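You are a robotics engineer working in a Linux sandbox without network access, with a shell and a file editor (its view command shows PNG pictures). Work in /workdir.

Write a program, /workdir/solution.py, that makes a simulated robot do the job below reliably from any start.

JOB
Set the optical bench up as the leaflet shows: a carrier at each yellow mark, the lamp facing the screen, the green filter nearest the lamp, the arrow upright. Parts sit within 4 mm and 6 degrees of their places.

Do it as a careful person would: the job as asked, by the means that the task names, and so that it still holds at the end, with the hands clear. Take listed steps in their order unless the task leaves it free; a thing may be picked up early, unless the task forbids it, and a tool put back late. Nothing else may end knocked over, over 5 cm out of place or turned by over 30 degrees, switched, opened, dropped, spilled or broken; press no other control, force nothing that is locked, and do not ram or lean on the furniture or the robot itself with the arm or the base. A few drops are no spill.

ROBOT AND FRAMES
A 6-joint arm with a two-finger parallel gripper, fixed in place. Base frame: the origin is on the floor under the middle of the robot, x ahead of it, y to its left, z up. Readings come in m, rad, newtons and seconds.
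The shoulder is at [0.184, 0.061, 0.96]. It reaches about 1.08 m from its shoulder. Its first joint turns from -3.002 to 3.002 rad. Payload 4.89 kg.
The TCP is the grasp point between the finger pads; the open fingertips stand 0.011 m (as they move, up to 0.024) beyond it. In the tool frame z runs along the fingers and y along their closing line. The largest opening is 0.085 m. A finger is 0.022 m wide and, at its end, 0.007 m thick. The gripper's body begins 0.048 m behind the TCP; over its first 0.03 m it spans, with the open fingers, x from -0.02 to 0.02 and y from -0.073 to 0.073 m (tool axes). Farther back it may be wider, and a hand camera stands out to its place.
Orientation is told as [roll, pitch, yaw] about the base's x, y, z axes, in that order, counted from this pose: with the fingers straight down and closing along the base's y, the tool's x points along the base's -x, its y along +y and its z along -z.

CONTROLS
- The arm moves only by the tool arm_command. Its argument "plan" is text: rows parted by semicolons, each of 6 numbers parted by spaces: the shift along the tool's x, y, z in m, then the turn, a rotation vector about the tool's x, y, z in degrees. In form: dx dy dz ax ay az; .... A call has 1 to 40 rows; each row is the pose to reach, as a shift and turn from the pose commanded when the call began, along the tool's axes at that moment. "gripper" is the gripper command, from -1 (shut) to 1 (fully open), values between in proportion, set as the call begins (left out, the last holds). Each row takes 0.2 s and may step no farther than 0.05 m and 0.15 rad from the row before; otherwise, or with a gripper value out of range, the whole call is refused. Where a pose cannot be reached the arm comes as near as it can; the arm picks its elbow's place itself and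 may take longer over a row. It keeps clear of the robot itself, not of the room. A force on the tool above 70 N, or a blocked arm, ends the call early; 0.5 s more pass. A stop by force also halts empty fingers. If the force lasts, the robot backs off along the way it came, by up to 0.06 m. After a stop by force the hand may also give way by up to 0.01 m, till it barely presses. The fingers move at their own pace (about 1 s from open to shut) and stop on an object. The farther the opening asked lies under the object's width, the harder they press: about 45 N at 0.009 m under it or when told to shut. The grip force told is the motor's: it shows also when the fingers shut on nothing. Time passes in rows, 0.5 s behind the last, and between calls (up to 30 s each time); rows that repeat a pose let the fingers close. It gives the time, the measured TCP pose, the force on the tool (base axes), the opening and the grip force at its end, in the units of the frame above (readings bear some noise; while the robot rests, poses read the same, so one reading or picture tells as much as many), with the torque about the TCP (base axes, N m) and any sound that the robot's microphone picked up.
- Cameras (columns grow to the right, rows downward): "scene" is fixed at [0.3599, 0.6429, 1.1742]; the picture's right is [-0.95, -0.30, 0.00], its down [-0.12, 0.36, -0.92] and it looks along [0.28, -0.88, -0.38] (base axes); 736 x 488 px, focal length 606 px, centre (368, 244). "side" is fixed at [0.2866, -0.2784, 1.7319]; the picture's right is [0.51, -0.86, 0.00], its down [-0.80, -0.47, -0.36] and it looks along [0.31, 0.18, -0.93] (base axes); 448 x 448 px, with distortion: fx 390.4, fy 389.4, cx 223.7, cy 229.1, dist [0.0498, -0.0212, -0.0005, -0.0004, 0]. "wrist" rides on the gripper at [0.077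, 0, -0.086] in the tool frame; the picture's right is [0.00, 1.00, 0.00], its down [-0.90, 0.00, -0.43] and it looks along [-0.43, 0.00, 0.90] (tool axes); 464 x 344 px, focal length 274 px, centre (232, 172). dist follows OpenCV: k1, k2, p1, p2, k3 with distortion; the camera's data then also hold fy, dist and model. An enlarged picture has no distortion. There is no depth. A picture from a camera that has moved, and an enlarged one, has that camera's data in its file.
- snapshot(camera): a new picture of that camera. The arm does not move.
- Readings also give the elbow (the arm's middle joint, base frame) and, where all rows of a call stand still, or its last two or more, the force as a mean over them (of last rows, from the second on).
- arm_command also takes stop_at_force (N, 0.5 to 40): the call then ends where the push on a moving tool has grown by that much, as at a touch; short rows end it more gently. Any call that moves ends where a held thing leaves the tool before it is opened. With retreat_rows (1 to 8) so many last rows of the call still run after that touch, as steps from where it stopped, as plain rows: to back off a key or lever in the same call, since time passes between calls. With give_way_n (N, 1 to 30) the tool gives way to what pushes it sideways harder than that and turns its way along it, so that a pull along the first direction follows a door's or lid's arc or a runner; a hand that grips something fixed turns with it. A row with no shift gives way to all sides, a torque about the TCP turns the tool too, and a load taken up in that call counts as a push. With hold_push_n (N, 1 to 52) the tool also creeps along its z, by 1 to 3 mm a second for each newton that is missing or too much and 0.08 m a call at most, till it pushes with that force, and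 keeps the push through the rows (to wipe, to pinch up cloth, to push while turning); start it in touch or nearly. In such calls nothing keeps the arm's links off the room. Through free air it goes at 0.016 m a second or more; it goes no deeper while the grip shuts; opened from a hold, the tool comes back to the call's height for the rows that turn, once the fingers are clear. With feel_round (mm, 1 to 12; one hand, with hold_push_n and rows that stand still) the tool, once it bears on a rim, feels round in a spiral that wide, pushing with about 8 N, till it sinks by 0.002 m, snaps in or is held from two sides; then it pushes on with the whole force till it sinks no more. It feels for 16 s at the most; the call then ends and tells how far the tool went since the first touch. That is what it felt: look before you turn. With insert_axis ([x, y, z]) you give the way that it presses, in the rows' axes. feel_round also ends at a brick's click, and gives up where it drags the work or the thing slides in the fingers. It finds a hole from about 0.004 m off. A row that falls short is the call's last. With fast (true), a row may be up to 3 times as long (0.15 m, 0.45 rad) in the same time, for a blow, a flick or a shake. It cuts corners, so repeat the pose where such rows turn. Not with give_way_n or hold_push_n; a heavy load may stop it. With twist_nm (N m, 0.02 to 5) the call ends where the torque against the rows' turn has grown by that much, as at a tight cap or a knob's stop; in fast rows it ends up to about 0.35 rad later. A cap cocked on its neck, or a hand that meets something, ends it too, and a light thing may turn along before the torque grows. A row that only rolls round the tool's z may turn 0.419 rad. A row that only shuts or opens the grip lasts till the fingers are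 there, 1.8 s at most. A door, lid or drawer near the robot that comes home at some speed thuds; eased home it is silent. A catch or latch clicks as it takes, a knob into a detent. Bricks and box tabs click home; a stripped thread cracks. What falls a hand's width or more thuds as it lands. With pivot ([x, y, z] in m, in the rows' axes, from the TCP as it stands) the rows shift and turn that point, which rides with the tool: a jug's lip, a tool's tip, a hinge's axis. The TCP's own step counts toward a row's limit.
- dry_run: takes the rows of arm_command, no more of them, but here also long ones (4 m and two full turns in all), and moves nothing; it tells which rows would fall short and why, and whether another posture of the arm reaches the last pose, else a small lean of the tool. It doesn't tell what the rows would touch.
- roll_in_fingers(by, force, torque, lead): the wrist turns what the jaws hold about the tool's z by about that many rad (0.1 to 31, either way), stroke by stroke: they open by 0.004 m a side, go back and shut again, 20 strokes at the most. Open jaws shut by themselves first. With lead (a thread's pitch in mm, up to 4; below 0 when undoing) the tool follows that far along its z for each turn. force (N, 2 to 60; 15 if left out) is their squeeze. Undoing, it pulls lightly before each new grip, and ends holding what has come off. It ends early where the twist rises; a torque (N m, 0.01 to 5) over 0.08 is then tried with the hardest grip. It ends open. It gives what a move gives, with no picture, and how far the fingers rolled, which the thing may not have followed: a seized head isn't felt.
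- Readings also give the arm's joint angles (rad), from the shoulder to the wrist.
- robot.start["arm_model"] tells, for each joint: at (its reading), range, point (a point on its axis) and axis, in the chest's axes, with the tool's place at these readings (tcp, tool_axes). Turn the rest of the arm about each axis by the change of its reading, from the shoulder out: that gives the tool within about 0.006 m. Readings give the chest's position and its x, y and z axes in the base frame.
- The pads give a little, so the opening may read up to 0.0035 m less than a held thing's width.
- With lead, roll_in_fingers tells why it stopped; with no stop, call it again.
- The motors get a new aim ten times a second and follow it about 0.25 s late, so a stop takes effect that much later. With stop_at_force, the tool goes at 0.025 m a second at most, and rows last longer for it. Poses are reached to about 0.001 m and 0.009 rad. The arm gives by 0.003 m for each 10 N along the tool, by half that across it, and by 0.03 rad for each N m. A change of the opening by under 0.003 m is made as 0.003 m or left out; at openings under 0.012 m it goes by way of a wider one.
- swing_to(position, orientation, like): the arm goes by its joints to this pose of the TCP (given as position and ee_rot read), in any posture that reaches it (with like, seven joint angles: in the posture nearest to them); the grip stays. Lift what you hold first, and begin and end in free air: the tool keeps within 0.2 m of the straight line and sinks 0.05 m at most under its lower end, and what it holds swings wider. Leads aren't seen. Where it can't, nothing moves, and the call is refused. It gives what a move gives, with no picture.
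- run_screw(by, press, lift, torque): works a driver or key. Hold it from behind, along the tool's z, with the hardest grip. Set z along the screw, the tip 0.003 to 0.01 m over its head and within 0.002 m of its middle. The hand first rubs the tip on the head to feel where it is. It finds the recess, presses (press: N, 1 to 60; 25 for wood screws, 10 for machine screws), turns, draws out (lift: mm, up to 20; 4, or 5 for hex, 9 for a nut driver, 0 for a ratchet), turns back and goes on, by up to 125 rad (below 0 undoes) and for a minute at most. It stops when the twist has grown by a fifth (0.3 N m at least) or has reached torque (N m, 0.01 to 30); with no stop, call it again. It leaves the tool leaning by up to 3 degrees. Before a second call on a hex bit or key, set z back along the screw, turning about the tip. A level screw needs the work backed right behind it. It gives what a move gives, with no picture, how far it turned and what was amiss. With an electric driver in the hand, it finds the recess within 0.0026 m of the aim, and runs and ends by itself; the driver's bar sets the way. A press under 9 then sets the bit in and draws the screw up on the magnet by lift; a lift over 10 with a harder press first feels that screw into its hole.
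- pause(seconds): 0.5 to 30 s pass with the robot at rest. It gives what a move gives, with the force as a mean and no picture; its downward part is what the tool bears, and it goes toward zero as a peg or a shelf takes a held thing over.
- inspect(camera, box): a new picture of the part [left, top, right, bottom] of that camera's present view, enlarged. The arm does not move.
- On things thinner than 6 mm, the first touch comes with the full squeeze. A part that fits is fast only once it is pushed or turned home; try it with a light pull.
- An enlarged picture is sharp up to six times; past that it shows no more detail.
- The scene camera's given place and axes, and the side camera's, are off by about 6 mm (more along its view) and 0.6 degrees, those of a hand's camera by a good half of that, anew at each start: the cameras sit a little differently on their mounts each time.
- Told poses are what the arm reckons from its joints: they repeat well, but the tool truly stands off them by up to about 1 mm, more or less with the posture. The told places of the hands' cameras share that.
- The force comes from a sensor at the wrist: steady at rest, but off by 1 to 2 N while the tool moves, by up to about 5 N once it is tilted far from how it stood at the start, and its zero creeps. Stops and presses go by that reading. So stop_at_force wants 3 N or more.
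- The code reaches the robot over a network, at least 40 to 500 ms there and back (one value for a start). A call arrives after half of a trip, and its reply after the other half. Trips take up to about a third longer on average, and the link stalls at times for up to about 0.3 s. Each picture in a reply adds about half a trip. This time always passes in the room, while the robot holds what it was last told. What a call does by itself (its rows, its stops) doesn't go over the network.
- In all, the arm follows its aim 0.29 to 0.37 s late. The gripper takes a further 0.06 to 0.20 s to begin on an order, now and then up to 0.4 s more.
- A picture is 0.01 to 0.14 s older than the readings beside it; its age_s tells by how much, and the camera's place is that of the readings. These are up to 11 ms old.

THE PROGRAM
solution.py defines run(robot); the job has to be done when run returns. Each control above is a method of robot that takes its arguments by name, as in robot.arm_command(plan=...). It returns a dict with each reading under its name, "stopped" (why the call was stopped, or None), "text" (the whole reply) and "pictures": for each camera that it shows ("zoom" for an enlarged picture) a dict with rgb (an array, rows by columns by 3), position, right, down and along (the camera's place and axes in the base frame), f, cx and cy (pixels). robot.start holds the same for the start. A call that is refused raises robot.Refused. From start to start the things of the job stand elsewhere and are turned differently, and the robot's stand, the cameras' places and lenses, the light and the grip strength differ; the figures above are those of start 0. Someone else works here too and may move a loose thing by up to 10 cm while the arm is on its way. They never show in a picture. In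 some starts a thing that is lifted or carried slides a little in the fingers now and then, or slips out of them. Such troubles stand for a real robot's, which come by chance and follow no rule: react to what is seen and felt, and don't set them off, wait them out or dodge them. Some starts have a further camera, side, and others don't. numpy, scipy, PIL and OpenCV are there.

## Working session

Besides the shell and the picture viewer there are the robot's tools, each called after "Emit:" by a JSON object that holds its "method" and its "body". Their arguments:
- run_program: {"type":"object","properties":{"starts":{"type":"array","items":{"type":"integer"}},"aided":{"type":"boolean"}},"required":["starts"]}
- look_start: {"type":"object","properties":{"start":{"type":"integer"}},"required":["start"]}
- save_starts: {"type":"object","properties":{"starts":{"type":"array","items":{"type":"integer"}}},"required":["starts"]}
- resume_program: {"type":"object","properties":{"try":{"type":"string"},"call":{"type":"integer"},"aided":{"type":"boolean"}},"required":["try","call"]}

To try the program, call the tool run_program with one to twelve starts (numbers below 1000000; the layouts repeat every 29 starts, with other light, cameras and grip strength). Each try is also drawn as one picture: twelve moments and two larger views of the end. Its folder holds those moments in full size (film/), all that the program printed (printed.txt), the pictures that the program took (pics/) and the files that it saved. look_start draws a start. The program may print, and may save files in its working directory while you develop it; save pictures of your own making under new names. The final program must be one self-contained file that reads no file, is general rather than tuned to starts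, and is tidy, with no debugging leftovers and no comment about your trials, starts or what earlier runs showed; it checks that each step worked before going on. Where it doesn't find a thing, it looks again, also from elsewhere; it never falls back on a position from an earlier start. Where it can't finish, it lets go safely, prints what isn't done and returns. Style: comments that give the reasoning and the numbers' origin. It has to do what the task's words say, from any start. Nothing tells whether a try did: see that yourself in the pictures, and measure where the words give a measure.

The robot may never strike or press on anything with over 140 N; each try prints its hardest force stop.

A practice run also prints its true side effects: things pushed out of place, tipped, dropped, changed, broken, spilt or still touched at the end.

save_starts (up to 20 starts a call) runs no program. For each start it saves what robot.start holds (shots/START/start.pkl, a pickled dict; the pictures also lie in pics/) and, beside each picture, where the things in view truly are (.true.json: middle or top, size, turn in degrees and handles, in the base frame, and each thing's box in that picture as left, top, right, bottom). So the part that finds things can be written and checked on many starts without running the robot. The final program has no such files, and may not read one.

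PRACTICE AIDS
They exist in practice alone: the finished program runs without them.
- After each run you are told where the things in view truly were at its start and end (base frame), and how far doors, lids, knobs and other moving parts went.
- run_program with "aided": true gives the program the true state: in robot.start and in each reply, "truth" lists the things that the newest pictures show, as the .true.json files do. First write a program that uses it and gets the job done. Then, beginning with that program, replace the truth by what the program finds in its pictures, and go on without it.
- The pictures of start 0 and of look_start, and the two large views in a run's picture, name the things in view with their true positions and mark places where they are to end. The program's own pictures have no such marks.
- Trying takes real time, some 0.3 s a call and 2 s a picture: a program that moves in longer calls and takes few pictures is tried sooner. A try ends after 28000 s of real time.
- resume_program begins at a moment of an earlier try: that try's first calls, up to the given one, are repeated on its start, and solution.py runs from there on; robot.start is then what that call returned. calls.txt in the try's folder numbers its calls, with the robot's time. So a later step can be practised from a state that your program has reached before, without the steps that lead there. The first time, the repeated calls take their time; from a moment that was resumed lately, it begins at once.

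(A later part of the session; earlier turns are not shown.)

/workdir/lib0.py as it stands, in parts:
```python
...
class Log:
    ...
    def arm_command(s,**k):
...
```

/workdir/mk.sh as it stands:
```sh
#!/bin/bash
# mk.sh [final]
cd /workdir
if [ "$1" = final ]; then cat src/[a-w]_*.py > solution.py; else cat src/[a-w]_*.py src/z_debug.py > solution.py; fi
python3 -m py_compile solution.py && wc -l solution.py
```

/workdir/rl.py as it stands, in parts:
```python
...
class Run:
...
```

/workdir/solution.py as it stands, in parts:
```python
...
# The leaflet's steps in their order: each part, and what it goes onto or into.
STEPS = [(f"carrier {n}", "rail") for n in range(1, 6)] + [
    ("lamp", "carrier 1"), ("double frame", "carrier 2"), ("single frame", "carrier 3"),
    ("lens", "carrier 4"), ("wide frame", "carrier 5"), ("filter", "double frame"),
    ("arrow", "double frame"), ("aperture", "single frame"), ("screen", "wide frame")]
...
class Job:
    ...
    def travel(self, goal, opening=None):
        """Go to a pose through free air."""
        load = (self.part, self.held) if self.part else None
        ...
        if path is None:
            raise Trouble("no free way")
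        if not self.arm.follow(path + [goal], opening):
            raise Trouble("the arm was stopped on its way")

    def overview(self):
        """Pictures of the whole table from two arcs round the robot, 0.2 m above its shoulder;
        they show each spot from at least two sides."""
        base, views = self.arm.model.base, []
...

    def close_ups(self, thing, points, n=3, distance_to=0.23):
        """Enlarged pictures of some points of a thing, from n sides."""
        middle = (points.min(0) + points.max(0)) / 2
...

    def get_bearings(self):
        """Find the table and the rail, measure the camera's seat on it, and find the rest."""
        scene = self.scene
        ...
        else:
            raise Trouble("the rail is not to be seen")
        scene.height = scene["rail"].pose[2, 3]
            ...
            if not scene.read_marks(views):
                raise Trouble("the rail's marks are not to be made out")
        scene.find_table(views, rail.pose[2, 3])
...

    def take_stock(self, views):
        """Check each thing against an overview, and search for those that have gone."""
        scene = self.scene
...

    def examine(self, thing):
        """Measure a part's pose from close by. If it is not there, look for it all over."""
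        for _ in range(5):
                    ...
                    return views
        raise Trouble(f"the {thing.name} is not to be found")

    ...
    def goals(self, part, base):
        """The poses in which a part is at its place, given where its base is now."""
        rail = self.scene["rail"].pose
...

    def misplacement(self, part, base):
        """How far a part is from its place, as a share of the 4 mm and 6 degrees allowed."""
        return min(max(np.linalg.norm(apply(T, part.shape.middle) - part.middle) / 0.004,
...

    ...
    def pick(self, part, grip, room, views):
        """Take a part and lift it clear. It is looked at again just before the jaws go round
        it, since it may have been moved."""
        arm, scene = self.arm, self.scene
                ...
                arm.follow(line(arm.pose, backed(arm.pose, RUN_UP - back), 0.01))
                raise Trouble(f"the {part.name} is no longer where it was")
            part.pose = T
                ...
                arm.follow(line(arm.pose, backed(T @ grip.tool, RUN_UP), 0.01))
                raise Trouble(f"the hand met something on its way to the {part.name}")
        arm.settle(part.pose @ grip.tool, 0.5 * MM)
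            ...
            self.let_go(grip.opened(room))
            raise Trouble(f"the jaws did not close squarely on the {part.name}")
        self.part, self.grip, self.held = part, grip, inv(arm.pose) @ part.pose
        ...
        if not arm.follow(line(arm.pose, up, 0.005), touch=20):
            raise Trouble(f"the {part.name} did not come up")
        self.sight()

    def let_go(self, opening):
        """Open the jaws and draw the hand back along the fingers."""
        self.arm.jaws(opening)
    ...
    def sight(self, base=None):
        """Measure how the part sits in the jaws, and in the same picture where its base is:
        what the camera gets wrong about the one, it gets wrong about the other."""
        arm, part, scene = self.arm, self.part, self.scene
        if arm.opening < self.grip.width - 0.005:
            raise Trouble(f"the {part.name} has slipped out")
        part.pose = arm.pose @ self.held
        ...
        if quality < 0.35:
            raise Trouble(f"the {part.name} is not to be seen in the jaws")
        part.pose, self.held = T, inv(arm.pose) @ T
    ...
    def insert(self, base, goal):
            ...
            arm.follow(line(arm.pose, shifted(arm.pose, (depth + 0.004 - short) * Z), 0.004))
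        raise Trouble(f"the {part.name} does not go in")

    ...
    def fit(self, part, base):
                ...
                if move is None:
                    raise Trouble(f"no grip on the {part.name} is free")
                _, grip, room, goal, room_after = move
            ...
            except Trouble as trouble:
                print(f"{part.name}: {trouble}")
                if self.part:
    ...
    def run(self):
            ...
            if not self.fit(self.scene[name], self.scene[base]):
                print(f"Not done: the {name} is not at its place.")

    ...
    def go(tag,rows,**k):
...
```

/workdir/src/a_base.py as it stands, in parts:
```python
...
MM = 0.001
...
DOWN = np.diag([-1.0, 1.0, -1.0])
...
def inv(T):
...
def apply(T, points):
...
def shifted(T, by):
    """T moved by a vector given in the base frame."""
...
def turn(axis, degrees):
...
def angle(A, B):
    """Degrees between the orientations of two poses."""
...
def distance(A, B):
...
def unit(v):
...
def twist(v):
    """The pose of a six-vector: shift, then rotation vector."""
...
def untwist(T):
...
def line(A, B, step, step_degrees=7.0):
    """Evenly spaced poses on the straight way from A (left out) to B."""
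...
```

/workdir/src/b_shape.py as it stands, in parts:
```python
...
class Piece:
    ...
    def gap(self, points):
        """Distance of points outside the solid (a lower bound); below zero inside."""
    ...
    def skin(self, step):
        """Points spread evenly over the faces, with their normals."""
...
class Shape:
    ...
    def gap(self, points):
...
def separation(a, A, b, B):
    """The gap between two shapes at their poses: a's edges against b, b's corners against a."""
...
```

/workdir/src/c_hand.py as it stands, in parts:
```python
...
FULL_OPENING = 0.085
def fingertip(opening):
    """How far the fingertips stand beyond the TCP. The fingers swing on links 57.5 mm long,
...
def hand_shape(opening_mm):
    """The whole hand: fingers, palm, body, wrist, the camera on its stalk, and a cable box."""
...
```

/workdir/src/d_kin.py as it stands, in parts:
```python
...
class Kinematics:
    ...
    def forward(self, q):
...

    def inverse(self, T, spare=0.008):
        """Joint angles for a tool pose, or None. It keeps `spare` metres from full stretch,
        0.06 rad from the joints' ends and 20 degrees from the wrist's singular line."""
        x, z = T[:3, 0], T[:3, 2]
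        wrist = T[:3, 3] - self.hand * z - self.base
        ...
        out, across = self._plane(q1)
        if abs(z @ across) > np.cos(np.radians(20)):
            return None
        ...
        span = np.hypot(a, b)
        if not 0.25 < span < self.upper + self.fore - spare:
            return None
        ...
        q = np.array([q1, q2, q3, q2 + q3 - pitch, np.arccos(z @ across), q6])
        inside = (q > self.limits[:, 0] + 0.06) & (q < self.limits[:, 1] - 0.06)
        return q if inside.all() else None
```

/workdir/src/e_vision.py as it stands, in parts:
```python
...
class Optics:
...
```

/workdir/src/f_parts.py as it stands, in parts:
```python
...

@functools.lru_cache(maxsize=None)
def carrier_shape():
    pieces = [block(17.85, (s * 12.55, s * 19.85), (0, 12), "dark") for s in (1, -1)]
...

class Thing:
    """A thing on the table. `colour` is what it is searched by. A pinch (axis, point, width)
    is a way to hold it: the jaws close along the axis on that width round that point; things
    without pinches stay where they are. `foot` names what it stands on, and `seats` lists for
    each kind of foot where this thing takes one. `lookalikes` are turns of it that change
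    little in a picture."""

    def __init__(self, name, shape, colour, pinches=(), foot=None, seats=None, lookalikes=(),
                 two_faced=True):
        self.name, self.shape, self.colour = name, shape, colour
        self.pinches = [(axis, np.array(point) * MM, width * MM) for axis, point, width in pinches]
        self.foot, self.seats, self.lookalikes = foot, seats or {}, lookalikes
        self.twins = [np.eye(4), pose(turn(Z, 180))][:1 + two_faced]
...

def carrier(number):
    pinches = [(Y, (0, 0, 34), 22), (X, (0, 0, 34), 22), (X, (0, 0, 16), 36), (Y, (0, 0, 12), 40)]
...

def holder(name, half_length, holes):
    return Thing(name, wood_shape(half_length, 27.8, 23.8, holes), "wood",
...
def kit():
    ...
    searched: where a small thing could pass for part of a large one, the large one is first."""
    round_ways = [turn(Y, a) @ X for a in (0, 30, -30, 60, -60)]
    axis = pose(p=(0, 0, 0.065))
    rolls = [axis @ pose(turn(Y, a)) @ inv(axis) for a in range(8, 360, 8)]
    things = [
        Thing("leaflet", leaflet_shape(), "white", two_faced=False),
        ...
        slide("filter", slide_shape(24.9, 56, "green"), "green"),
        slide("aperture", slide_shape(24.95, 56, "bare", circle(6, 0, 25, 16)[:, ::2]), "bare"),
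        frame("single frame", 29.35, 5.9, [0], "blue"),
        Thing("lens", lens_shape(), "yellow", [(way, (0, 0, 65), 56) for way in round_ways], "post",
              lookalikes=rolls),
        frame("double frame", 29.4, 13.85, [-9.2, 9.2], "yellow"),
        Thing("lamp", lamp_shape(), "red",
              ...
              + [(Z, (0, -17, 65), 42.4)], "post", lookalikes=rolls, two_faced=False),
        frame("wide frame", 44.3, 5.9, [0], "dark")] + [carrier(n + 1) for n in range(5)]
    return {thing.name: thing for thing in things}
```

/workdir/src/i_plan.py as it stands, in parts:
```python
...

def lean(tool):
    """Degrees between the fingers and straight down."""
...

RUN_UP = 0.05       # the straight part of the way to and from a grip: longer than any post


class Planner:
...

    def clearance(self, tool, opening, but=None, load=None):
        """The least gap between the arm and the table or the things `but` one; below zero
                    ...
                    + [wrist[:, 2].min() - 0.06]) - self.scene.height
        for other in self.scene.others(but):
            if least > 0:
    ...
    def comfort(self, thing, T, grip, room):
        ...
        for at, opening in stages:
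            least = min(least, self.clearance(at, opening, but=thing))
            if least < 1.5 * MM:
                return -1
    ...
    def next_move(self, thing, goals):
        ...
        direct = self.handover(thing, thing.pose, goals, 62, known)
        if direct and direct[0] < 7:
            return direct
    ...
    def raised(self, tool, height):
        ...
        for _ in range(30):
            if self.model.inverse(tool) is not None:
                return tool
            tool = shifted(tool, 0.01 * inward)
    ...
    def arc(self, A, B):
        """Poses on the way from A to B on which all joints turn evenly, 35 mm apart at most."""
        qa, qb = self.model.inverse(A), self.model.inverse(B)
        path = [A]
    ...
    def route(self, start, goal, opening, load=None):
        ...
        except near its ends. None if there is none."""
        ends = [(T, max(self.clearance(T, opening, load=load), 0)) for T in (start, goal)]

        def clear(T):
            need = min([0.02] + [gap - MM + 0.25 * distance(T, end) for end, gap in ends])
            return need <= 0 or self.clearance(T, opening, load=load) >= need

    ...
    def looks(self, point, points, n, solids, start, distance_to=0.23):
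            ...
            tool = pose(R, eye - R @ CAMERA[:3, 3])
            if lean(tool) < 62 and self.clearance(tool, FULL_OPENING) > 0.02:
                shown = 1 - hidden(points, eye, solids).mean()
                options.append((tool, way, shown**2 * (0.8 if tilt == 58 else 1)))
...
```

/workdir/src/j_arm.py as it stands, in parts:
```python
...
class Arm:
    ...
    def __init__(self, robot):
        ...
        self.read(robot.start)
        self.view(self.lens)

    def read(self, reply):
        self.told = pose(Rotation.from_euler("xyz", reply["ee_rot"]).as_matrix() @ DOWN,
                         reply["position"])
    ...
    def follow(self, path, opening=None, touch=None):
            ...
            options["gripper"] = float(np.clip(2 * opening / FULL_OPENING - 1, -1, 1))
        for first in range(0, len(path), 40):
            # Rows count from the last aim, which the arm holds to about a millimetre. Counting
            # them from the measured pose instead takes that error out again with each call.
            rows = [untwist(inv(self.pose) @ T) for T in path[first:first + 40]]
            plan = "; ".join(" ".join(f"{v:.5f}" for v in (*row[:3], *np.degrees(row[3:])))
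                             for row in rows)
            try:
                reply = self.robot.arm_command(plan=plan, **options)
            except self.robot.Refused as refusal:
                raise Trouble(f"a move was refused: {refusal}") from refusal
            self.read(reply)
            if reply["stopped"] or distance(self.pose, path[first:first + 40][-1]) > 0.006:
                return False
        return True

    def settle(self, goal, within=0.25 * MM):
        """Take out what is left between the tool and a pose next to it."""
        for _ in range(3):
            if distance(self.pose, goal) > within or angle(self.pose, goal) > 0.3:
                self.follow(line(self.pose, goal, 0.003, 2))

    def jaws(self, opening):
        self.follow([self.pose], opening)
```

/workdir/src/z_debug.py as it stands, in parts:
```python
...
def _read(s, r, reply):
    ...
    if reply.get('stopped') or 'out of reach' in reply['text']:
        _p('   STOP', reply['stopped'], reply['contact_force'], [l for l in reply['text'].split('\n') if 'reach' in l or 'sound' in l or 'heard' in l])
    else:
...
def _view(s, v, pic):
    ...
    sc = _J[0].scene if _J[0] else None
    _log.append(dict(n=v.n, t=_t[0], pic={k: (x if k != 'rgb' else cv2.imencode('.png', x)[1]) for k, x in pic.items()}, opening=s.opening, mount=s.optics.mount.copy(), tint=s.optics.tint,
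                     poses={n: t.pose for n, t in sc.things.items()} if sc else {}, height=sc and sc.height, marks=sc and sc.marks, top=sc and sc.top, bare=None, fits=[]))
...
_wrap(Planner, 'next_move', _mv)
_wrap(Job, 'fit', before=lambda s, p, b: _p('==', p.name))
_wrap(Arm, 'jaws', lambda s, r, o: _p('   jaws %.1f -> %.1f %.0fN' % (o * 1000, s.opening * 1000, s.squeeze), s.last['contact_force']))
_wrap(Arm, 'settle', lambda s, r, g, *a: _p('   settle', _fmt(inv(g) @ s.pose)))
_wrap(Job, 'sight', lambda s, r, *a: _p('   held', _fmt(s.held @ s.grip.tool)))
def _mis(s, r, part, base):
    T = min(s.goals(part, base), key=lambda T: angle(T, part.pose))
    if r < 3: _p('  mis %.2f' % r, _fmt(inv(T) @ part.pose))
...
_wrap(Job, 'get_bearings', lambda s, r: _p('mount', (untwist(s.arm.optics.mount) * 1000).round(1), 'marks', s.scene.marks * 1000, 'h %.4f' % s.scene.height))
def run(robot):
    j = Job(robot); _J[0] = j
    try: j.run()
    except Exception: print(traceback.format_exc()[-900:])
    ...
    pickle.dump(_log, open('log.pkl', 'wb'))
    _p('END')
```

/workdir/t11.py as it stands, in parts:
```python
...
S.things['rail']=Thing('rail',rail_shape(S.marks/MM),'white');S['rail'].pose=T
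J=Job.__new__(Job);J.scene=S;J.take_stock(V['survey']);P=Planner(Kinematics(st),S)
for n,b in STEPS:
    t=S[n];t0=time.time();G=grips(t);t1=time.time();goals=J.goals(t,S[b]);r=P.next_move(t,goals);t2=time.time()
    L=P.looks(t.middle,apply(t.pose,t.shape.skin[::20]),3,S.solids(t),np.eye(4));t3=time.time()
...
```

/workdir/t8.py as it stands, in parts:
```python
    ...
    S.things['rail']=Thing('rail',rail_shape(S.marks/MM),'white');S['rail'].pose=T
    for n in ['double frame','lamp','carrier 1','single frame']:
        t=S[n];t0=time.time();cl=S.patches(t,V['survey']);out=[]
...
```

View /tmp/a.png

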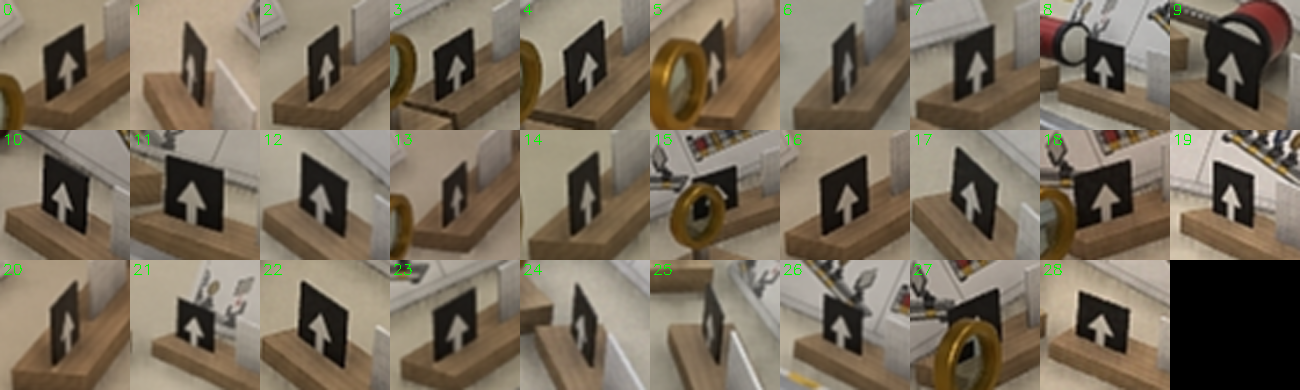

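```bash
cd /workdir && cp -r src src_v1 && python3 - <<'EOF'
import re
def sub(f,a,b,n=1):
    s=open('src/'+f).read()
    assert s.count(a)>=1,(f,a)
    open('src/'+f,'w').write(s.replace(a,b) if n==0 else s.replace(a,b,n))
def between(f,a,b,new):
    s=open('src/'+f).read();i=s.index(a);j=s.index(b,i) if b else len(s)
    open('src/'+f,'w').write(s[:i]+new+s[j:])

# kinematics: margins
between('d_kin.py','    def inverse(','        x, z = T[:3, 0]','''    def inverse(self, T, spare=1.0):
        """Joint angles for a tool pose, or None. It keeps `spare` times 8 mm from full stretch
        and 0.06 rad from the joints' ends, and some 20 degrees from the wrist's singular line."""
''')
sub('d_kin.py','np.radians(20)','np.radians(15 + 5 * spare)')
sub('d_kin.py','self.fore - spare:','self.fore - 0.008 * spare:')
sub('d_kin.py','inside = (q > self.limits[:, 0] + 0.06) & (q < self.limits[:, 1] - 0.06)',
 'inside = (q > self.limits[:, 0] + 0.06 * spare) & (q < self.limits[:, 1] - 0.06 * spare)')

# parts: explicit ranks
between('f_parts.py','class Thing:','    def __init__','''class Thing:
    """A thing on the table. `colour` is what it is searched by. A pinch (rank, axis, point,
    width) is a way to hold it: the jaws close along the axis on that width round that point,
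    and rank 0 is the surest. Things without pinches stay where they are. `foot` names what it
    stands on, and `seats` lists for each kind of foot where this thing takes one.
    `lookalikes` are turns of it that change little in a picture."""

''')
sub('f_parts.py','''        self.pinches = [(axis, np.array(point) * MM, width * MM) for axis, point, width in pinches]
''','''        self.pinches = [(rank, axis, np.array(point) * MM, width * MM)
                        for rank, axis, point, width in pinches]
''')
between('f_parts.py','def carrier(number)','def holder(','''def rolls(height, step):
    """Turns about a level axis through a part's faces, every `step` degrees."""
    axis = pose(p=(0, 0, height * MM))
    return [axis @ pose(turn(Y, a)) @ inv(axis) for a in range(step, 360, step)]


def carrier(number):
    pinches = [(0, Y, (0, 0, 34), 22), (1, X, (0, 0, 34), 22),
               (2, X, (0, 0, 16), 36), (3, Y, (0, 0, 12), 40)]
    return Thing(f"carrier {number}", carrier_shape(), "dark", pinches, "channel",
                 {"post": [(0, 0, 22)]}, [pose(turn(Z, 90))])


# Frames and slides are best held by their side edges: held by their faces, they are edge-on
# to the hand camera, which then cannot tell whether they have slid.

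def frame(name, half_width, half_depth, grooves, colour):
    width, depth, upright = 2 * half_width + 0.3, 2 * half_depth + 0.3, half_width - 4
    pinches = [(0, X, (0, 0, 58), width), (1, X, (0, 0, 68), width)] if width < 80 else []
    pinches += [(5, Y, (0, 0, 37), depth)]
    for x in upright, -upright:
        pinches += [(1.5, X, (x, 0, 60), 8.5), (4, Z, (x, 0, 56), 44), (6, Y, (x, 0, 62), depth)]
    return Thing(name, frame_shape(half_width, half_depth, grooves, colour), colour, pinches,
                 "post", {"plate": [(0, y, 40) for y in grooves]})


def slide(name, shape, colour):
    width, _, height = np.ptp(shape.corners, axis=0) / MM
    pinches = [(0, X, (0, 0, height - 8), width + 0.2), (3, X, (0, 0, height / 2), width + 0.2),
               (3, Z, (0, 0, height / 2), height), (6, Y, (0, 0, height - 8), 3)]
    return Thing(name, shape, colour, pinches, "plate", lookalikes=rolls(height / 2, 90))


''')
sub('f_parts.py','''    round_ways = [turn(Y, a) @ X for a in (0, 30, -30, 60, -60)]
    axis = pose(p=(0, 0, 0.065))
    rolls = [axis @ pose(turn(Y, a)) @ inv(axis) for a in range(8, 360, 8)]
''','''    def across(rank, width):
        return [(rank + abs(a) / 25, turn(Y, a) @ X, (0, 0, 65), width)
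                for a in (0, 30, -30, 60, -60)]

''')
between('f_parts.py','        Thing("lens"','        frame("wide frame"','''        Thing("lens", lens_shape(), "yellow", across(0, 56), "post", lookalikes=rolls(65, 8)),
        frame("double frame", 29.4, 13.85, [-9.2, 9.2], "yellow"),
        Thing("lamp", lamp_shape(), "red",
              [(0, Y, (0, 1, 65), 62), (1.5, Y, (0, 0, 28), 10), (2, X, (0, 0, 28), 10),
               (5, Z, (0, -17, 65), 42.4)] + across(2, 42.4),
              "post", lookalikes=rolls(65, 8), two_faced=False),
''')

# planner
between('i_plan.py','@functools.lru_cache(maxsize=None)\ndef grips','def lean(','''def grazing(thing, R, point, width):
    """Tool poses with the axes R for a part that lies flat, so low that a pad can only get
    at it with one corner. That corner goes just over the table, under the pinch's point."""
    for up in thing.rests[:, 2]:
        height = point @ up - (thing.shape.corners @ up).min()
        slope, level, down = up @ R
        if abs(slope) < 0.05 and down < -0.45 and height < 0.011 * abs(level) + 0.006:
            corner = R @ [-0.011 * np.sign(level), 0, fingertip(width)]
            middle = R[:, 2] * fingertip(width)
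            # The more upright the hand, the more of the pad's end reaches the part.
            aim = middle + (corner - middle) * min(1, 2 * abs(level))
            yield pose(R, point - aim - up * ((corner - aim) @ up + 0.9 * height))


@functools.lru_cache(maxsize=None)
def grips(thing):
    """All of a part's pinches, from every side and at several depths, where the nearly closed
    hand is clear of the rest of the part."""
    found = []
    for rank, axis, point, width in thing.pinches:
        hand = hand_shape(round(width / MM) + 4)
        square_on = unit(np.cross(axis, X if abs(axis @ X) < 0.5 else Y))
        for degrees, sign in itertools.product(np.arange(0, 360, 7.5), (1, -1)):
            z = turn(axis, degrees) @ square_on
            R = np.column_stack([np.cross(sign * axis, z), sign * axis, z])
            tools = [(pose(R, point + z * (bite * MM - fingertip(width))), 0.4 * depth)
                     for depth, bite in enumerate((14, 10, 7, 4))]
            tools += [(tool, 2) for tool in grazing(thing, R, point, width)]
            found += [Grip(tool, point, width, rank + extra) for tool, extra in tools
                      if separation(hand, tool, thing.shape, np.eye(4)) > 1.2 * MM]
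    return found


''')
between('i_plan.py','    def clearance(','        for other in self.scene.others(but)','''    def clearance(self, tool, opening, but=None, load=None, low=True):
        """The least gap between the arm and the table or the things `but` one; below zero
        where the arm cannot go. `load` is a part with its pose in the tool frame. The table's
        height is known well, so it counts as 2 mm lower. But unless the arm has to be `low`,
        it counts as far higher, for things that have been put on it unseen."""
        q = self.model.inverse(tool, SLACK)
        if q is None:
            return -1
        but = load[0] if load else but
        movers = [(hand_shape(round(opening / MM)), tool)]
        movers += [(load[0].shape, tool @ load[1])] if load else []
        wrist = self.model.forward(q)[1][1:]        # three housings of 60 mm radius
        least = min([apply(T, shape.corners)[:, 2].min() for shape, T in movers]
                    + [wrist[:, 2].min() - 0.06]) - self.scene.height
        least = least + 0.002 if low else 0.4 * least
''')
sub('i_plan.py','''RUN_UP = 0.05       # the straight part of the way to and from a grip: longer than any post
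''','''RUN_UP = 0.05       # the straight part of the way to and from a grip: longer than any post
SLACK = 0.3         # the share of its spare reach that the arm keeps on ways between chosen poses
''')
sub('i_plan.py','''            least = min(least, self.clearance(at, opening, but=thing))
            if least < 1.5 * MM:''','''            least = min(least, self.clearance(at, opening, but=thing))
            if least < 1.5 * MM or self.model.inverse(at) is None:''')
sub('i_plan.py','''            if self.model.inverse(tool) is not None:
                return tool''','''            if self.model.inverse(tool, 1.5 * SLACK) is not None:
                return tool''')
sub('i_plan.py','qa, qb = self.model.inverse(A), self.model.inverse(B)','qa, qb = self.model.inverse(A, SLACK), self.model.inverse(B, SLACK)')
sub('i_plan.py','''        ends = [(T, max(self.clearance(T, opening, load=load), 0)) for T in (start, goal)]
''','''        gap = functools.partial(self.clearance, opening=opening, load=load, low=False)
        ends = [(T, max(gap(T), 0)) for T in (start, goal)]
''')
sub('i_plan.py','''            need = min([0.02] + [gap - MM + 0.25 * distance(T, end) for end, gap in ends])
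            return need <= 0 or self.clearance(T, opening, load=load) >= need''','''            need = min([0.02] + [room - MM + 0.25 * distance(T, end) for end, room in ends])
            return need <= 0 or gap(T) >= need''')
sub('i_plan.py','''            if lean(tool) < 62 and self.clearance(tool, FULL_OPENING) > 0.02:
''','''            if (lean(tool) < 62 and self.model.inverse(tool) is not None
                    and self.clearance(tool, FULL_OPENING, low=False) > 0.02):
''')

# arm
sub('j_arm.py','''        self.view(self.lens)

    def read''','''        self.view(self.lens)
        self.aim = self.pose        # where the last command puts the tool, on average

    def read''')
between('j_arm.py','        for first in range(0, len(path), 40)',None,'''        for first in range(0, len(path), 40):
            poses = path[first:first + 40]
            rows = [untwist(inv(self.aim) @ T) for T in poses]
            plan = "; ".join(" ".join(f"{v:.5f}" for v in (*row[:3], *np.degrees(row[3:])))
                             for row in rows)
            try:
                reply = self.robot.arm_command(plan=plan, **options)
            except self.robot.Refused as refusal:
                raise Trouble(f"a move was refused: {refusal}") from refusal
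            self.read(reply)
            if reply["stopped"] or distance(self.pose, poses[-1]) > 0.005:
                self.aim = self.pose
                return False
            # Each joint stops a little off its aim by chance; only what lasts is taken out.
            self.aim = poses[-1] @ twist(0.3 * untwist(inv(poses[-1]) @ self.pose))
        return True

    def slide_to(self, goal, step, touch=None):
        """Move straight to a pose, `step` metres a row."""
        return self.follow(line(self.pose, goal, step, 2), touch=touch)

    def settle(self, goal, within):
        """Bring the tool to within a sideways distance of a pose next to it. The joints do not
        follow steps under about 1 mm, so each try starts from a few millimetres off."""
        for _ in range(5):
            if np.hypot(*(self.pose - goal)[:2, 3]) > within or distance(self.pose, goal) > 3 * within:
                self.follow([shifted(goal, np.array([1.5, 1.5, 2.5]) * MM)] * 2 + [goal] * 2)

    def jaws(self, opening):
        self.follow([self.aim], opening)
''')
EOF
cat > src/k_job.py <<'EOF'


# ---------------------------------------------------------------- the job

# The leaflet's steps in their order: each part, and what it goes onto or into.
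STEPS = {f"carrier {n}": "rail" for n in range(1, 6)} | {
    "lamp": "carrier 1", "double frame": "carrier 2", "single frame": "carrier 3",
    "lens": "carrier 4", "wide frame": "carrier 5", "filter": "double frame",
    "arrow": "double frame", "aperture": "single frame", "screen": "wide frame"}

# How deep each kind of foot goes in, and how far off it may be as it enters: the grooves
# have 0.5 mm of play and no lead-in, while posts and the ridge have 2 mm tapers.
DEPTH = {"channel": 0.012, "post": 0.022, "plate": 0.038}
AIM = {"channel": 0.9 * MM, "post": 0.9 * MM, "plate": 0.25 * MM}
TOUCH = 5           # newtons that count as meeting something
SQUEEZE = 0.009     # how far under a part's width the jaws are sent, for their full force


class Job:
    def __init__(self, robot):
        self.arm, self.scene = Arm(robot), Scene()
        self.planner = Planner(self.arm.model, self.scene)
        self.part = self.grip = None        # what the hand holds, and how
        self.held = self.anchor = None      # its pose in the tool frame: now, and since it last slid
        self.origin = None                  # where it was taken from
        self.laps = 0

    # ------------------------------------------------------------ moving and looking

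    def travel(self, goal, opening=None):
        """Go to a pose through free air."""
        load = (self.part, self.held) if self.part else None
        widest = max(self.arm.opening, opening or 0)
        path = self.planner.route(self.arm.pose, goal, widest, load)
        if path is None:
            raise Trouble("no free way")
        if not self.arm.follow(path + [goal], opening):
            raise Trouble("the arm was stopped on its way")

    def overview(self):
        """Pictures of the whole table from two arcs round the robot, 0.2 m above its shoulder;
        they show each spot from at least two sides. Each lap looks from slightly elsewhere."""
        base, views = self.arm.model.base, []
        aside, inward = [(0, 0), (5, 0.05), (-5, -0.04)][self.laps % 3]
        self.laps += 1
        for radius, tilt, bearings in [(0.47 - inward, 8, np.linspace(38, -57, 6)),
                                       (0.76 - abs(inward), 3, np.linspace(-57, 27, 8))]:
            for bearing in bearings + aside:
                R = turn(Z, bearing)
                goal = pose(R @ turn(Y, tilt) @ DOWN, base + R @ [radius, 0, 0.19])
                if self.scene.height is None:
                    above = self.planner.raised(self.arm.pose, goal[2, 3])
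                    path = line(self.arm.pose, above, 0.035) + self.planner.arc(above, goal)
                    self.arm.follow(path + [goal], FULL_OPENING)
                else:
                    self.travel(goal, FULL_OPENING)
                views.append(self.arm.picture())
        return views

    def close_ups(self, thing, points, n=3, distance_to=0.23):
        """Enlarged pictures of some points of a thing, from n sides."""
        middle = (points.min(0) + points.max(0)) / 2
        some = points[::len(points) // 60 + 1]
        views = []
        for tool in self.planner.looks(middle, some, n, self.scene.solids(thing), self.arm.pose,
                                       distance_to):
            self.travel(tool, FULL_OPENING)
            views.append(self.arm.picture(middle + 1.15 * (points - middle)))
        return views

    def get_bearings(self):
        """Find the table and the rail, measure the camera's seat on it, and find the rest."""
        scene, views = self.scene, []
        for _ in range(3):
            views += self.overview()
            self.arm.optics.learn_tint(views)
            scene.find_table(views)
            if scene.find_rail(views):
                break
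        else:
            raise Trouble("the rail is not to be seen")
        rail = scene["rail"]
        scene.height = rail.pose[2, 3]
        scene["leaflet"].pose = scene.find(scene["leaflet"], views)[0]
        end = apply(rail.pose, rail.shape.skin[rail.shape.skin[:, 0] < -0.13])
        ends = self.close_ups(rail, end, 6, 0.28)
        for _ in range(2):
            rail.pose = calibrate(self.arm.optics, rail.shape, rail.pose, views + ends)
            if not scene.read_marks(views):
                raise Trouble("the rail's marks are not to be made out")
        scene.find_table(views, rail.pose[2, 3])
        scene.take_stock(views)
        # The carriers are alike: number them along the rail, which keeps their ways short.
        carriers = [scene[name] for name, base in STEPS.items() if base == "rail"]
        found = sorted((c.pose for c in carriers if c.pose is not None),
                       key=lambda T: (inv(rail.pose) @ T)[0, 3])
        for carrier, T in itertools.zip_longest(carriers, found):
            carrier.pose = T

    def look_for(self, thing, near):
        """Take stock of the whole table anew, with a closer look round a point if given."""
        views = self.overview()
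        if near is not None:
            patch = grid(*(near[:2, None] + np.linspace(-0.1, 0.1, 5)), [self.scene.height])
            views += self.close_ups(thing, patch.reshape(-1, 3), 3, 0.3)
        self.scene.take_stock(views)

    def examine(self, thing):
        """Measure a part's pose from close by. If it is not there, look for it all over."""
        scene, expected = self.scene, None
        for _ in range(6):
            if thing.pose is None:
                self.look_for(thing, expected)
            if thing.pose is None:
                continue
            expected = thing.middle
            views = self.close_ups(thing, apply(thing.pose, thing.shape.skin))
            T, score = scene.find(thing, views, expected)
            thing.pose = T if score > 0.25 else None
            if thing.pose is not None:
                thing.pose, quality = refine(thing.shape, T, views, scene.solids(thing), FREE,
                                             blurs=(0.6, 0.4, 0.3))
                if quality > 0.5 and np.linalg.norm(thing.middle - expected) < 0.02:
                    return
        raise Trouble(f"the {thing.name} is not to be found")

    # ------------------------------------------------------------ places

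    def goals(self, part):
        """The poses in which a part is at its place, given where its base is now."""
        rail, base = self.scene["rail"].pose, self.scene[STEPS[part.name]]
        if base.pose is None:
            raise Trouble(f"the {base.name} is gone")
        along = unit(rail[:3, 0] * [1, 1, 0])
        level = np.column_stack([along, np.cross(Z, along), Z])
        if part.foot == "channel":
            mark = self.scene.marks[list(STEPS).index(part.name)]
            T = pose(level, apply(rail, np.array([mark, 0, 0.022])))
        elif part.foot == "post":
            # The part's +y, which is where the lamp shines, points up the scale to the screen.
            T = pose(level @ turn(Z, -90), apply(base.pose, np.array(base.seats["post"][0]) * MM))
        else:
            grooves = [base.pose @ pose(p=np.array(seat) * MM) for seat in base.seats["plate"]]
            T = (min if part.name == "filter" else max)(grooves, key=lambda T: T[:3, 3] @ along)
        return [T @ twin for twin in part.twins]

    def misplacement(self, part):
        """How far a part is from its place, as a share of the 4 mm and 6 degrees allowed."""
        return min(max(np.linalg.norm(apply(T, part.shape.middle) - part.middle) / 0.004,
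                       angle(T, part.pose) / 6) for T in self.goals(part))

    # ------------------------------------------------------------ picking and placing

    def pick(self, part, grip, room):
        """Take a part and lift it clear. It is looked at again just before the jaws go round
        it, since it may have been moved."""
        arm, scene = self.arm, self.scene

        def look():
            view = arm.picture(apply(part.pose, part.shape.corners))
            T, quality = refine(part.shape, part.pose, [view], scene.solids(part),
                                (0.7, 0.7, 0.4, 0.4, 0.4, 0.5), blurs=(1, 0.6, 0.35))
            if quality < 0.4:
                raise Trouble(f"the {part.name} is no longer where it was")
            part.pose = T

        hover = backed(part.pose @ grip.tool, RUN_UP)
        self.travel(hover, grip.opened(room))
        look()
        try:
            if not arm.slide_to(part.pose @ grip.tool, 0.005, TOUCH):
                raise Trouble(f"the hand met something on its way to the {part.name}")
            look()
            arm.settle(part.pose @ grip.tool, 0.9 * MM)
            arm.jaws(grip.width - SQUEEZE)
            if not -min(0.0045, grip.width / 2) < arm.opening - grip.width < 0.003:
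                arm.jaws(grip.opened(room))
                raise Trouble(f"the jaws did not close squarely on the {part.name}")
        except Trouble:
            arm.slide_to(hover, 0.008)
            raise
        self.part, self.grip, self.origin = part, grip, part.pose
        self.held = self.anchor = inv(arm.pose) @ part.pose
        up = shifted(arm.pose, RUN_UP * self.planner.way_out(part, part.pose))
        if not arm.slide_to(up, 0.005, 20):
            raise Trouble(f"the {part.name} did not come up")
        self.sight()

    def holds(self):
        """Whether the part is still between the jaws; empty, they close further."""
        return self.arm.opening > self.grip.width - min(0.005, self.grip.width / 2)

    def let_go(self, room):
        """Open the jaws and draw the hand back along the fingers."""
        self.part.pose, self.part = self.arm.pose @ self.held, None
        self.arm.jaws(self.grip.opened(room))
        self.arm.slide_to(backed(self.arm.pose, RUN_UP), 0.008)

    def sight(self, base=None):
        """Measure how the part sits in the jaws, and in the same picture where its base is:
        what the camera gets wrong about the one, it gets wrong about the other."""
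        arm, part, scene = self.arm, self.part, self.scene
        if not self.holds():
            raise Trouble(f"the {part.name} has slipped out")
        points = apply(arm.pose @ self.anchor, part.shape.corners)
        view = arm.picture(np.vstack([points + 0.008 * Z, points - (0.04 if base else 0.015) * Z]))
        T, quality, slid = scene.in_jaws(part, self.grip, arm.pose @ self.anchor, view)
        if quality < 0.35:
            raise Trouble(f"the {part.name} is not to be seen in the jaws")
        part.pose, self.held = T, inv(arm.pose) @ T
        if slid:
            self.anchor = self.held
        if base is not None:
            play = (0.7, 0.7, 0.3, 0.4, 0.4, 0.6) if base.pinches else (0.5, 0.5, 0.2, 0.02, 0.02, 0.05)
            T, quality = refine(base.shape, base.pose, [view], scene.solids(base), play,
                                blurs=(1, 0.6, 0.35, 0.25))
            if quality < 0.3:
                raise Trouble(f"the {base.name} is no longer where it was")
            if base.pinches:
                base.pose = T

    def insert(self, seat, base=None):
        """Lower the held part into a seat, a function that gives the part's pose there. Where
        it stands up on a rim, lift it, look again and try a little to one side."""
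        arm, part = self.arm, self.part
        depth = DEPTH[part.foot]

        def tool(height, aside=(0, 0)):
            return seat() @ pose(p=(*aside, height)) @ inv(self.held)

        def short():
            return (inv(seat()) @ arm.pose @ self.held)[2, 3]

        self.travel(tool(depth + 0.016))
        self.sight(base)
        if self.planner.clearance(tool(0), arm.opening, but=part) < 0:
            raise Trouble(f"the {part.name} has slid too far in the jaws")
        asides = [(0, 0)] * 3 + [(0, 1), (0, -1), (1, 0), (-1, 0), (1, 1), (-1, -1), (1, -1), (-1, 1)]
        for aside in np.array(asides) * 2 * AIM[part.foot]:
            arm.slide_to(tool(depth + 0.002, aside), 0.003, TOUCH)
            self.sight(base)
            arm.settle(tool(depth + 0.002, aside), AIM[part.foot])
            entered, near = tool(depth - 0.004, aside), tool(0.002, aside)
            arm.follow(line(arm.pose, entered, 0.001) + line(entered, near, 0.003)
                       + line(near, tool(-0.0015, aside), 0.0005), touch=TOUCH)
            if short() > 0.003:
                self.sight()
            # Over half way in, a part is guided and sinks home by itself.
            if short() < 0.45 * depth:
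                return
            arm.slide_to(shifted(arm.pose, (depth + 0.003 - short()) * Z), 0.004)
        raise Trouble(f"the {part.name} does not go in")

    def lay_down(self, goal):
        """Lower the held part until it touches what is under it."""
        arm = self.arm
        self.travel(shifted(goal, 0.025 * Z) @ inv(self.held))
        self.sight()
        near, through = (shifted(goal, by * Z) @ inv(self.held) for by in (0.003, -0.003))
        arm.follow(line(arm.pose, near, 0.004, 2) + line(near, through, 0.0006), touch=4)

    def put_back(self):
        if self.part.foot != "channel" and self.origin[2, 2] > 0.99:
            self.insert(lambda: self.origin)
        else:
            self.lay_down(self.origin)

    def set_aside(self):
        """Set the part on the bare table just as it hangs in the jaws."""
        T = self.arm.pose @ self.held
        corners = apply(T, self.part.shape.corners)
        for spot in self.planner.free_spots(self.part)[:1]:
            over = spot - np.r_[corners.mean(0)[:2], corners[:, 2].min() - 0.04]
            self.travel(shifted(self.arm.pose, over))
        self.arm.slide_to(shifted(self.arm.pose, -0.06 * Z), 0.003, 4)

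    def unload(self):
        """Empty the hand after a trouble, and take stock if the part has fallen."""
        part = self.part
        for way in self.put_back, self.set_aside, self.set_aside:
            self.arm.jaws(self.grip.width - SQUEEZE)
            if not self.holds():
                fallen_from = (self.arm.pose @ self.held @ np.r_[part.shape.middle, 1])[:3]
                self.part = part.pose = None
                self.arm.slide_to(backed(self.arm.pose, 0.02), 0.008, TOUCH)
                self.look_for(part, fallen_from)
                return
            try:
                way()
                break
            except Trouble as trouble:
                print(f"{part.name}: {trouble}")
        self.let_go(4 * MM)

    def move(self, part):
        """One handover: to the part's place, or to the table if it has to be gripped anew."""
        goals = self.goals(part)
        move = self.planner.next_move(part, goals)
        if move is None:
            raise Trouble(f"no grip on the {part.name} is free")
        _, grip, room, goal, room_after = move
        self.pick(part, grip, room)
        if any(goal is T for T in goals):
            self.insert(lambda: min(self.goals(part), key=lambda T: angle(T, goal)),
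                        self.scene[STEPS[part.name]])
        else:
            self.lay_down(goal)
        self.let_go(room_after)

    def fit(self, part):
        """Bring a part to its place, once its base is seen at its own. Returns how many times
        the part was handled, or None if it is not at its place in the end."""
        base = self.scene[STEPS[part.name]]
        for handled in range(9):
            try:
                if self.part:
                    self.unload()
                self.examine(part)
                if base.pose is not None and self.misplacement(part) < 0.8:
                    return handled
                if base.pinches and self.fit(base) is None:
                    return None
                self.move(part)
            except Trouble as trouble:
                print(f"{part.name}: {trouble}")
        return None

    def run(self):
        """Work through the steps, then check them all again until nothing needs handling."""
        self.get_bearings()
        for _ in range(3):
            handled = {name: self.fit(self.scene[name]) for name in STEPS}
            if not any(handled.values()):
                break
        if self.part:
            self.unload()
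        self.travel(self.planner.raised(self.arm.pose, self.scene.height + 0.35))
        for name, times in handled.items():
            if times is None:
                print(f"Not done: the {name} is not at its place.")


def run(robot):
    Job(robot).run()
EOF
cat >> src/h_scene.py <<'EOF'

    def take_stock(self, views):
        """Check each thing against an overview, and search for those that have gone."""
        for thing in self.others():
            if not self.confirms(thing, views) and (thing.name != "rail" or not self.find_rail(views)):
                thing.pose = None
        for thing in self.things.values():
            if thing.pose is None:
                T, score = self.find(thing, views)
                thing.pose = T if score > 0.15 else None

    def in_jaws(self, part, grip, expected, view):
        """A held part's pose in a view, how well it fits, and whether the part has slid from
        where it is expected. Between flat pads it can only slide, and turn about the closing
        line; a round part may roll as well."""
        shape, solids = part.shape, self.solids(part)
        jaws = pose(view.tool[:3, :3], apply(expected, grip.point))
        T, quality = refine(shape, expected, [view], solids, (0.4, 0.4, 0.4, 0.4, 0.5, 0.5), jaws,
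                            blurs=(0.8, 0.5, 0.35, 0.25))
        shifts = np.arange(-16, 17, 2) * MM
        slips = grid(shifts, [0], shifts, [0], np.radians(np.arange(-30, 31, 3)), [0]).reshape(-1, 6)
        turns = jaws[:3, :3] @ Rotation.from_rotvec(slips[:, 3:]).as_matrix() @ jaws[:3, :3].T
        R = turns @ expected[:3, :3]
        middle = apply(jaws, slips[:, :3]) + turns @ (apply(expected, shape.middle) - jaws[:3, 3])
        scores = likeness(shape, R, middle, [Sketch(view, jaws[:3, 3], [])], 1.5)
        seeds = [expected] + [pose(R[k], middle[k] - R[k] @ shape.middle)
                              for k in distinct(R, middle, scores, 4, 0.004, 7)]
        if shape.round.any():
            seeds += [seeds[1] @ roll for roll in part.lookalikes[:2] + part.lookalikes[-2:]]
        other, better = max((refine(shape, seed, [view], solids, (2, 0.6, 2, 2, 3, 2), jaws,
                                    blurs=(2, 1.3, 0.8, 0.5, 0.35, 0.25)) for seed in seeds),
                            key=lambda fit: fit[1])
        return (other, better, True) if better > quality + 0.02 else (T, quality, False)
EOF
python3 - <<'EOF'
s=open('/workdir/src/z_debug.py').read()
s=s.replace("_p('   STOP', reply['stopped'],","_p('   STOP', (reply['stopped'] or '').replace('the force on the tool changed by as much as was asked; the commanded pose now lies on the row\\'s line, as far along as the tool got', 'F'),")
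s=s.replace("before=lambda s, p, b: _p('==', p.name))","before=lambda s, p: _p('==', p.name))")
s=s.replace("def _mis(s, r, part, base):\n    T = min(s.goals(part, base)","def _mis(s, r, part):\n    T = min(s.goals(part)")
s=s.replace("_wrap(Job, 'sight', lambda s, r, *a: _p('   held', _fmt(s.held @ s.grip.tool)))","""def _inj(s, r, part, grip, e, v):
    _quiet[0] -= 1; _log[v.n]['fits'].append((part.name, r[0], r[1]))
    _p('   held v%d q %.2f' % (v.n, r[1]), _fmt(inv(v.tool) @ r[0] @ grip.tool @ pose(p=(0, 0, 0))), 'SLID %.1f %.1f' % (np.linalg.norm(apply(r[0], grip.point) - apply(e, grip.point)) * 1000, angle(r[0], e)) if r[2] else '')
_wrap(Scene, 'in_jaws', _inj, _q(1))
def _ins(s, r, seat, base=None): _p('   in, short %.1f' % ((inv(seat()) @ s.arm.pose @ s.held)[2, 3] * 1000), s.arm.last['contact_force'])
_wrap(Job, 'insert', _ins)""")
s=s.replace("    _p('END')","    _p('END')")
s=s.replace("_log.append(dict(","if _n[0] > 1500: raise SystemError('too many pictures')\n    _log.append(dict(")
s=s.replace("def run(robot):\n    j = Job(robot); _J[0] = j\n","def run(robot):\n    j = Job(robot); _J[0] = j\n")
open('/workdir/src/z_debug.py','w').write(s)
s=open('/workdir/t11.py').read()
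s=s.replace("J.take_stock","S.take_stock").replace("in STEPS:","in STEPS.items():").replace("J.goals(t,S[b])","J.goals(t)")
open('/workdir/t11.py','w').write(s)
EOF
./mk.sh && ls /tmp/cal*.pkl && time python3 t11.py 0
```

```text
1939 solution.py
/tmp/cal0.pkl
/tmp/cal15.pkl
/tmp/cal2.pkl
/tmp/cal23.pkl
/tmp/cal27.pkl
/tmp/cal30.pkl
/tmp/cal33.pkl
/tmp/cal41.pkl
/tmp/cal46.pkl
/tmp/cal48.pkl
/tmp/cal55.pkl
/tmp/cal6.pkl
carrier 1 1012 0.7 0.2 0.1 0.0 cost 0.5 rank 0.4 lean 1 0 0.008 0.008 True [49, 32, 33] 11
carrier 2 1012 0.5 0.1 0.1 0.1 cost 0.5 rank 0.4 lean 1 0 0.008 0.008 True [29, 43, 35] 15
carrier 3 1012 0.5 0.1 0.1 0.0 cost 0.5 rank 0.4 lean 2 0 0.008 0.008 True [29, 43, 35] 10
carrier 4 1012 0.7 0.0 0.1 0.1 cost 0.5 rank 0.4 lean 1 0 0.008 0.008 True [29, 43, 43] 19
carrier 5 1012 0.5 0.0 0.1 0.0 cost 0.5 rank 0.4 lean 1 0 0.008 0.008 True [29, 43, 35] 8
lamp 1476 2.4 2.1 0.0 0.1 cost 0.1 rank 0.0 lean 5 8 0.008 0.008 False [33, 9, 33] 26
double frame 2494 1.2 9.1 0.1 0.1 cost 0.5 rank 0.4 lean 1 0 0.008 0.008 False [29, 43, 35] 18
single frame 2880 1.4 0.1 0.0 0.2 cost 0.0 rank 0.0 lean 0 0 0.008 0.008 True [29, 25, 25] 23
lens 1052 0.6 0.2 0.0 0.1 cost 1.0 rank 0.0 lean 21 22 0.008 0.008 True [29, 25, 43] 20
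wide frame 2060 0.7 0.0 0.0 0.3 cost 1.5 rank 1.5 lean 0 0 0.008 0.008 True [49, 32, 33] 31
filter 1484 0.4 0.7 0.0 0.1 cost 1.3 rank 1.2 lean 1 0 0.008 0.008 True [33, 29, 33] 27
arrow 1484 0.3 0.9 0.0 0.1 cost 1.2 rank 1.2 lean 0 0 0.008 0.008 True [29, 15, 15] 20
aperture 1484 0.3 0.7 0.0 0.1 cost 1.3 rank 1.2 lean 0 0 0.008 0.008 True [29, 15, 15] 21
screen 1348 0.4 0.7 0.0 0.1 cost 0.8 rank 0.8 lean 2 0 0.008 0.008 True [29, 15, 15] 20
real	1m13.119s
user	1m29.950s
sys	0m1.283s
```

```bash
cd /workdir && sed -i 's/(pose(R, point + z \* (bite \* MM - fingertip(width))), 0.4 \* depth)/(pose(R, point + z * (bite * MM - fingertip(width))), 0.6 * depth)/; s/tools += \[(tool, 2) for tool/tools += [(tool, 2.4) for tool/' src/i_plan.py && sed -i 's/(0, X, (0, 0, height - 8), width + 0.2)/(0, X, (0, 0, height - 7), width + 0.2)/' src/f_parts.py && sed -i 's/if direct and direct\[0\] < 7:/if direct and direct[0] < 8:/' src/i_plan.py && cat > t12.py <<'EOF'
exec(open('rl.py').read().split("if __name__")[0])
R=Run('010_start0')
for n,name,pt in [(26,'carrier 1',34),(28,'carrier 1',34),(81,'lamp',65),(90,'lamp',65),(108,'double frame',58),(119,'single frame',58),(128,'lens',65),(130,'lens',65),(141,'wide frame',37),(152,'filter',48)]:
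    v=R.view(n);S=R.scene(n);part=S[name];T=R.log[n]['fits'][0][1];g=Grip(None,np.array([0,0,pt])*MM,0,0)
    jaws=pose(v.tool[:3,:3],apply(T,g.point));out=[]
    t=time.time()
    for d in [(0,0,0),(0,6,0),(5,-4,8),(-8,3,-15),(1,1,2)]:
        E=jaws@twist(np.array([d[0]*MM,0,d[1]*MM,0,np.radians(d[2]),0]))@inv(jaws)@T
        U,q,sl=S.in_jaws(part,g,E,v);out.append('%.2f %d %.1f %.1f'%(q,sl,distance(U,T)*1000,angle(U,T)))
    print(n,name,' | '.join(out),'%.1f'%((time.time()-t)/5))
EOF
python3 t12.py; ./mk.sh
```

```text
26 carrier 1 0.87 0 0.0 0.0 | 0.87 1 0.4 1.0 | 0.87 1 0.2 0.2 | 0.87 1 0.2 0.2 | 0.87 1 0.1 0.1 0.5
28 carrier 1 0.84 0 0.0 0.0 | 0.85 1 0.2 0.2 | 0.85 1 0.1 0.1 | 0.85 1 0.2 0.2 | 0.85 1 0.0 0.1 0.4
81 lamp 0.78 0 0.1 0.1 | 0.80 1 2.4 2.2 | 0.79 1 0.5 0.5 | 0.79 1 1.8 1.7 | 0.78 0 1.8 1.9 1.0
90 lamp 0.71 0 0.1 0.0 | 0.64 1 2.7 1.2 | 0.70 1 8.8 7.8 | 0.64 1 2.8 1.0 | 0.70 0 2.2 2.0 0.7
108 double frame 0.84 0 0.0 0.0 | 0.84 1 0.0 0.0 | 0.84 1 0.1 0.0 | 0.81 1 0.4 0.4 | 0.83 0 0.3 0.3 0.6
119 single frame 0.84 0 0.0 0.0 | 0.84 1 0.1 0.1 | 0.84 1 0.1 0.1 | 0.84 1 0.1 0.1 | 0.84 1 0.0 0.0 0.5
128 lens 0.81 0 0.0 0.1 | 0.81 1 0.1 0.1 | 0.44 1 35.6 38.3 | 0.81 1 0.1 0.1 | 0.80 0 0.5 0.6 0.7
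130 lens 0.78 0 0.0 0.0 | 0.79 1 0.1 0.1 | 0.79 1 0.1 0.1 | 0.79 1 0.1 0.3 | 0.78 0 0.5 0.6 0.6
141 wide frame 0.79 0 0.0 0.0 | 0.76 1 2.8 1.1 | 0.75 1 2.8 2.3 | 0.61 0 17.7 14.7 | 0.79 1 0.1 0.1 0.4
152 filter 0.70 1 15.3 26.8 | 0.66 0 6.0 0.1 | 0.70 1 31.5 37.6 | 0.71 1 30.3 29.6 | 0.71 1 15.9 27.7 0.2
1939 solution.py
```

```bash
cd /workdir && python3 rl.py 010_start0 81 88 89 90
```

```text
(no output)
```

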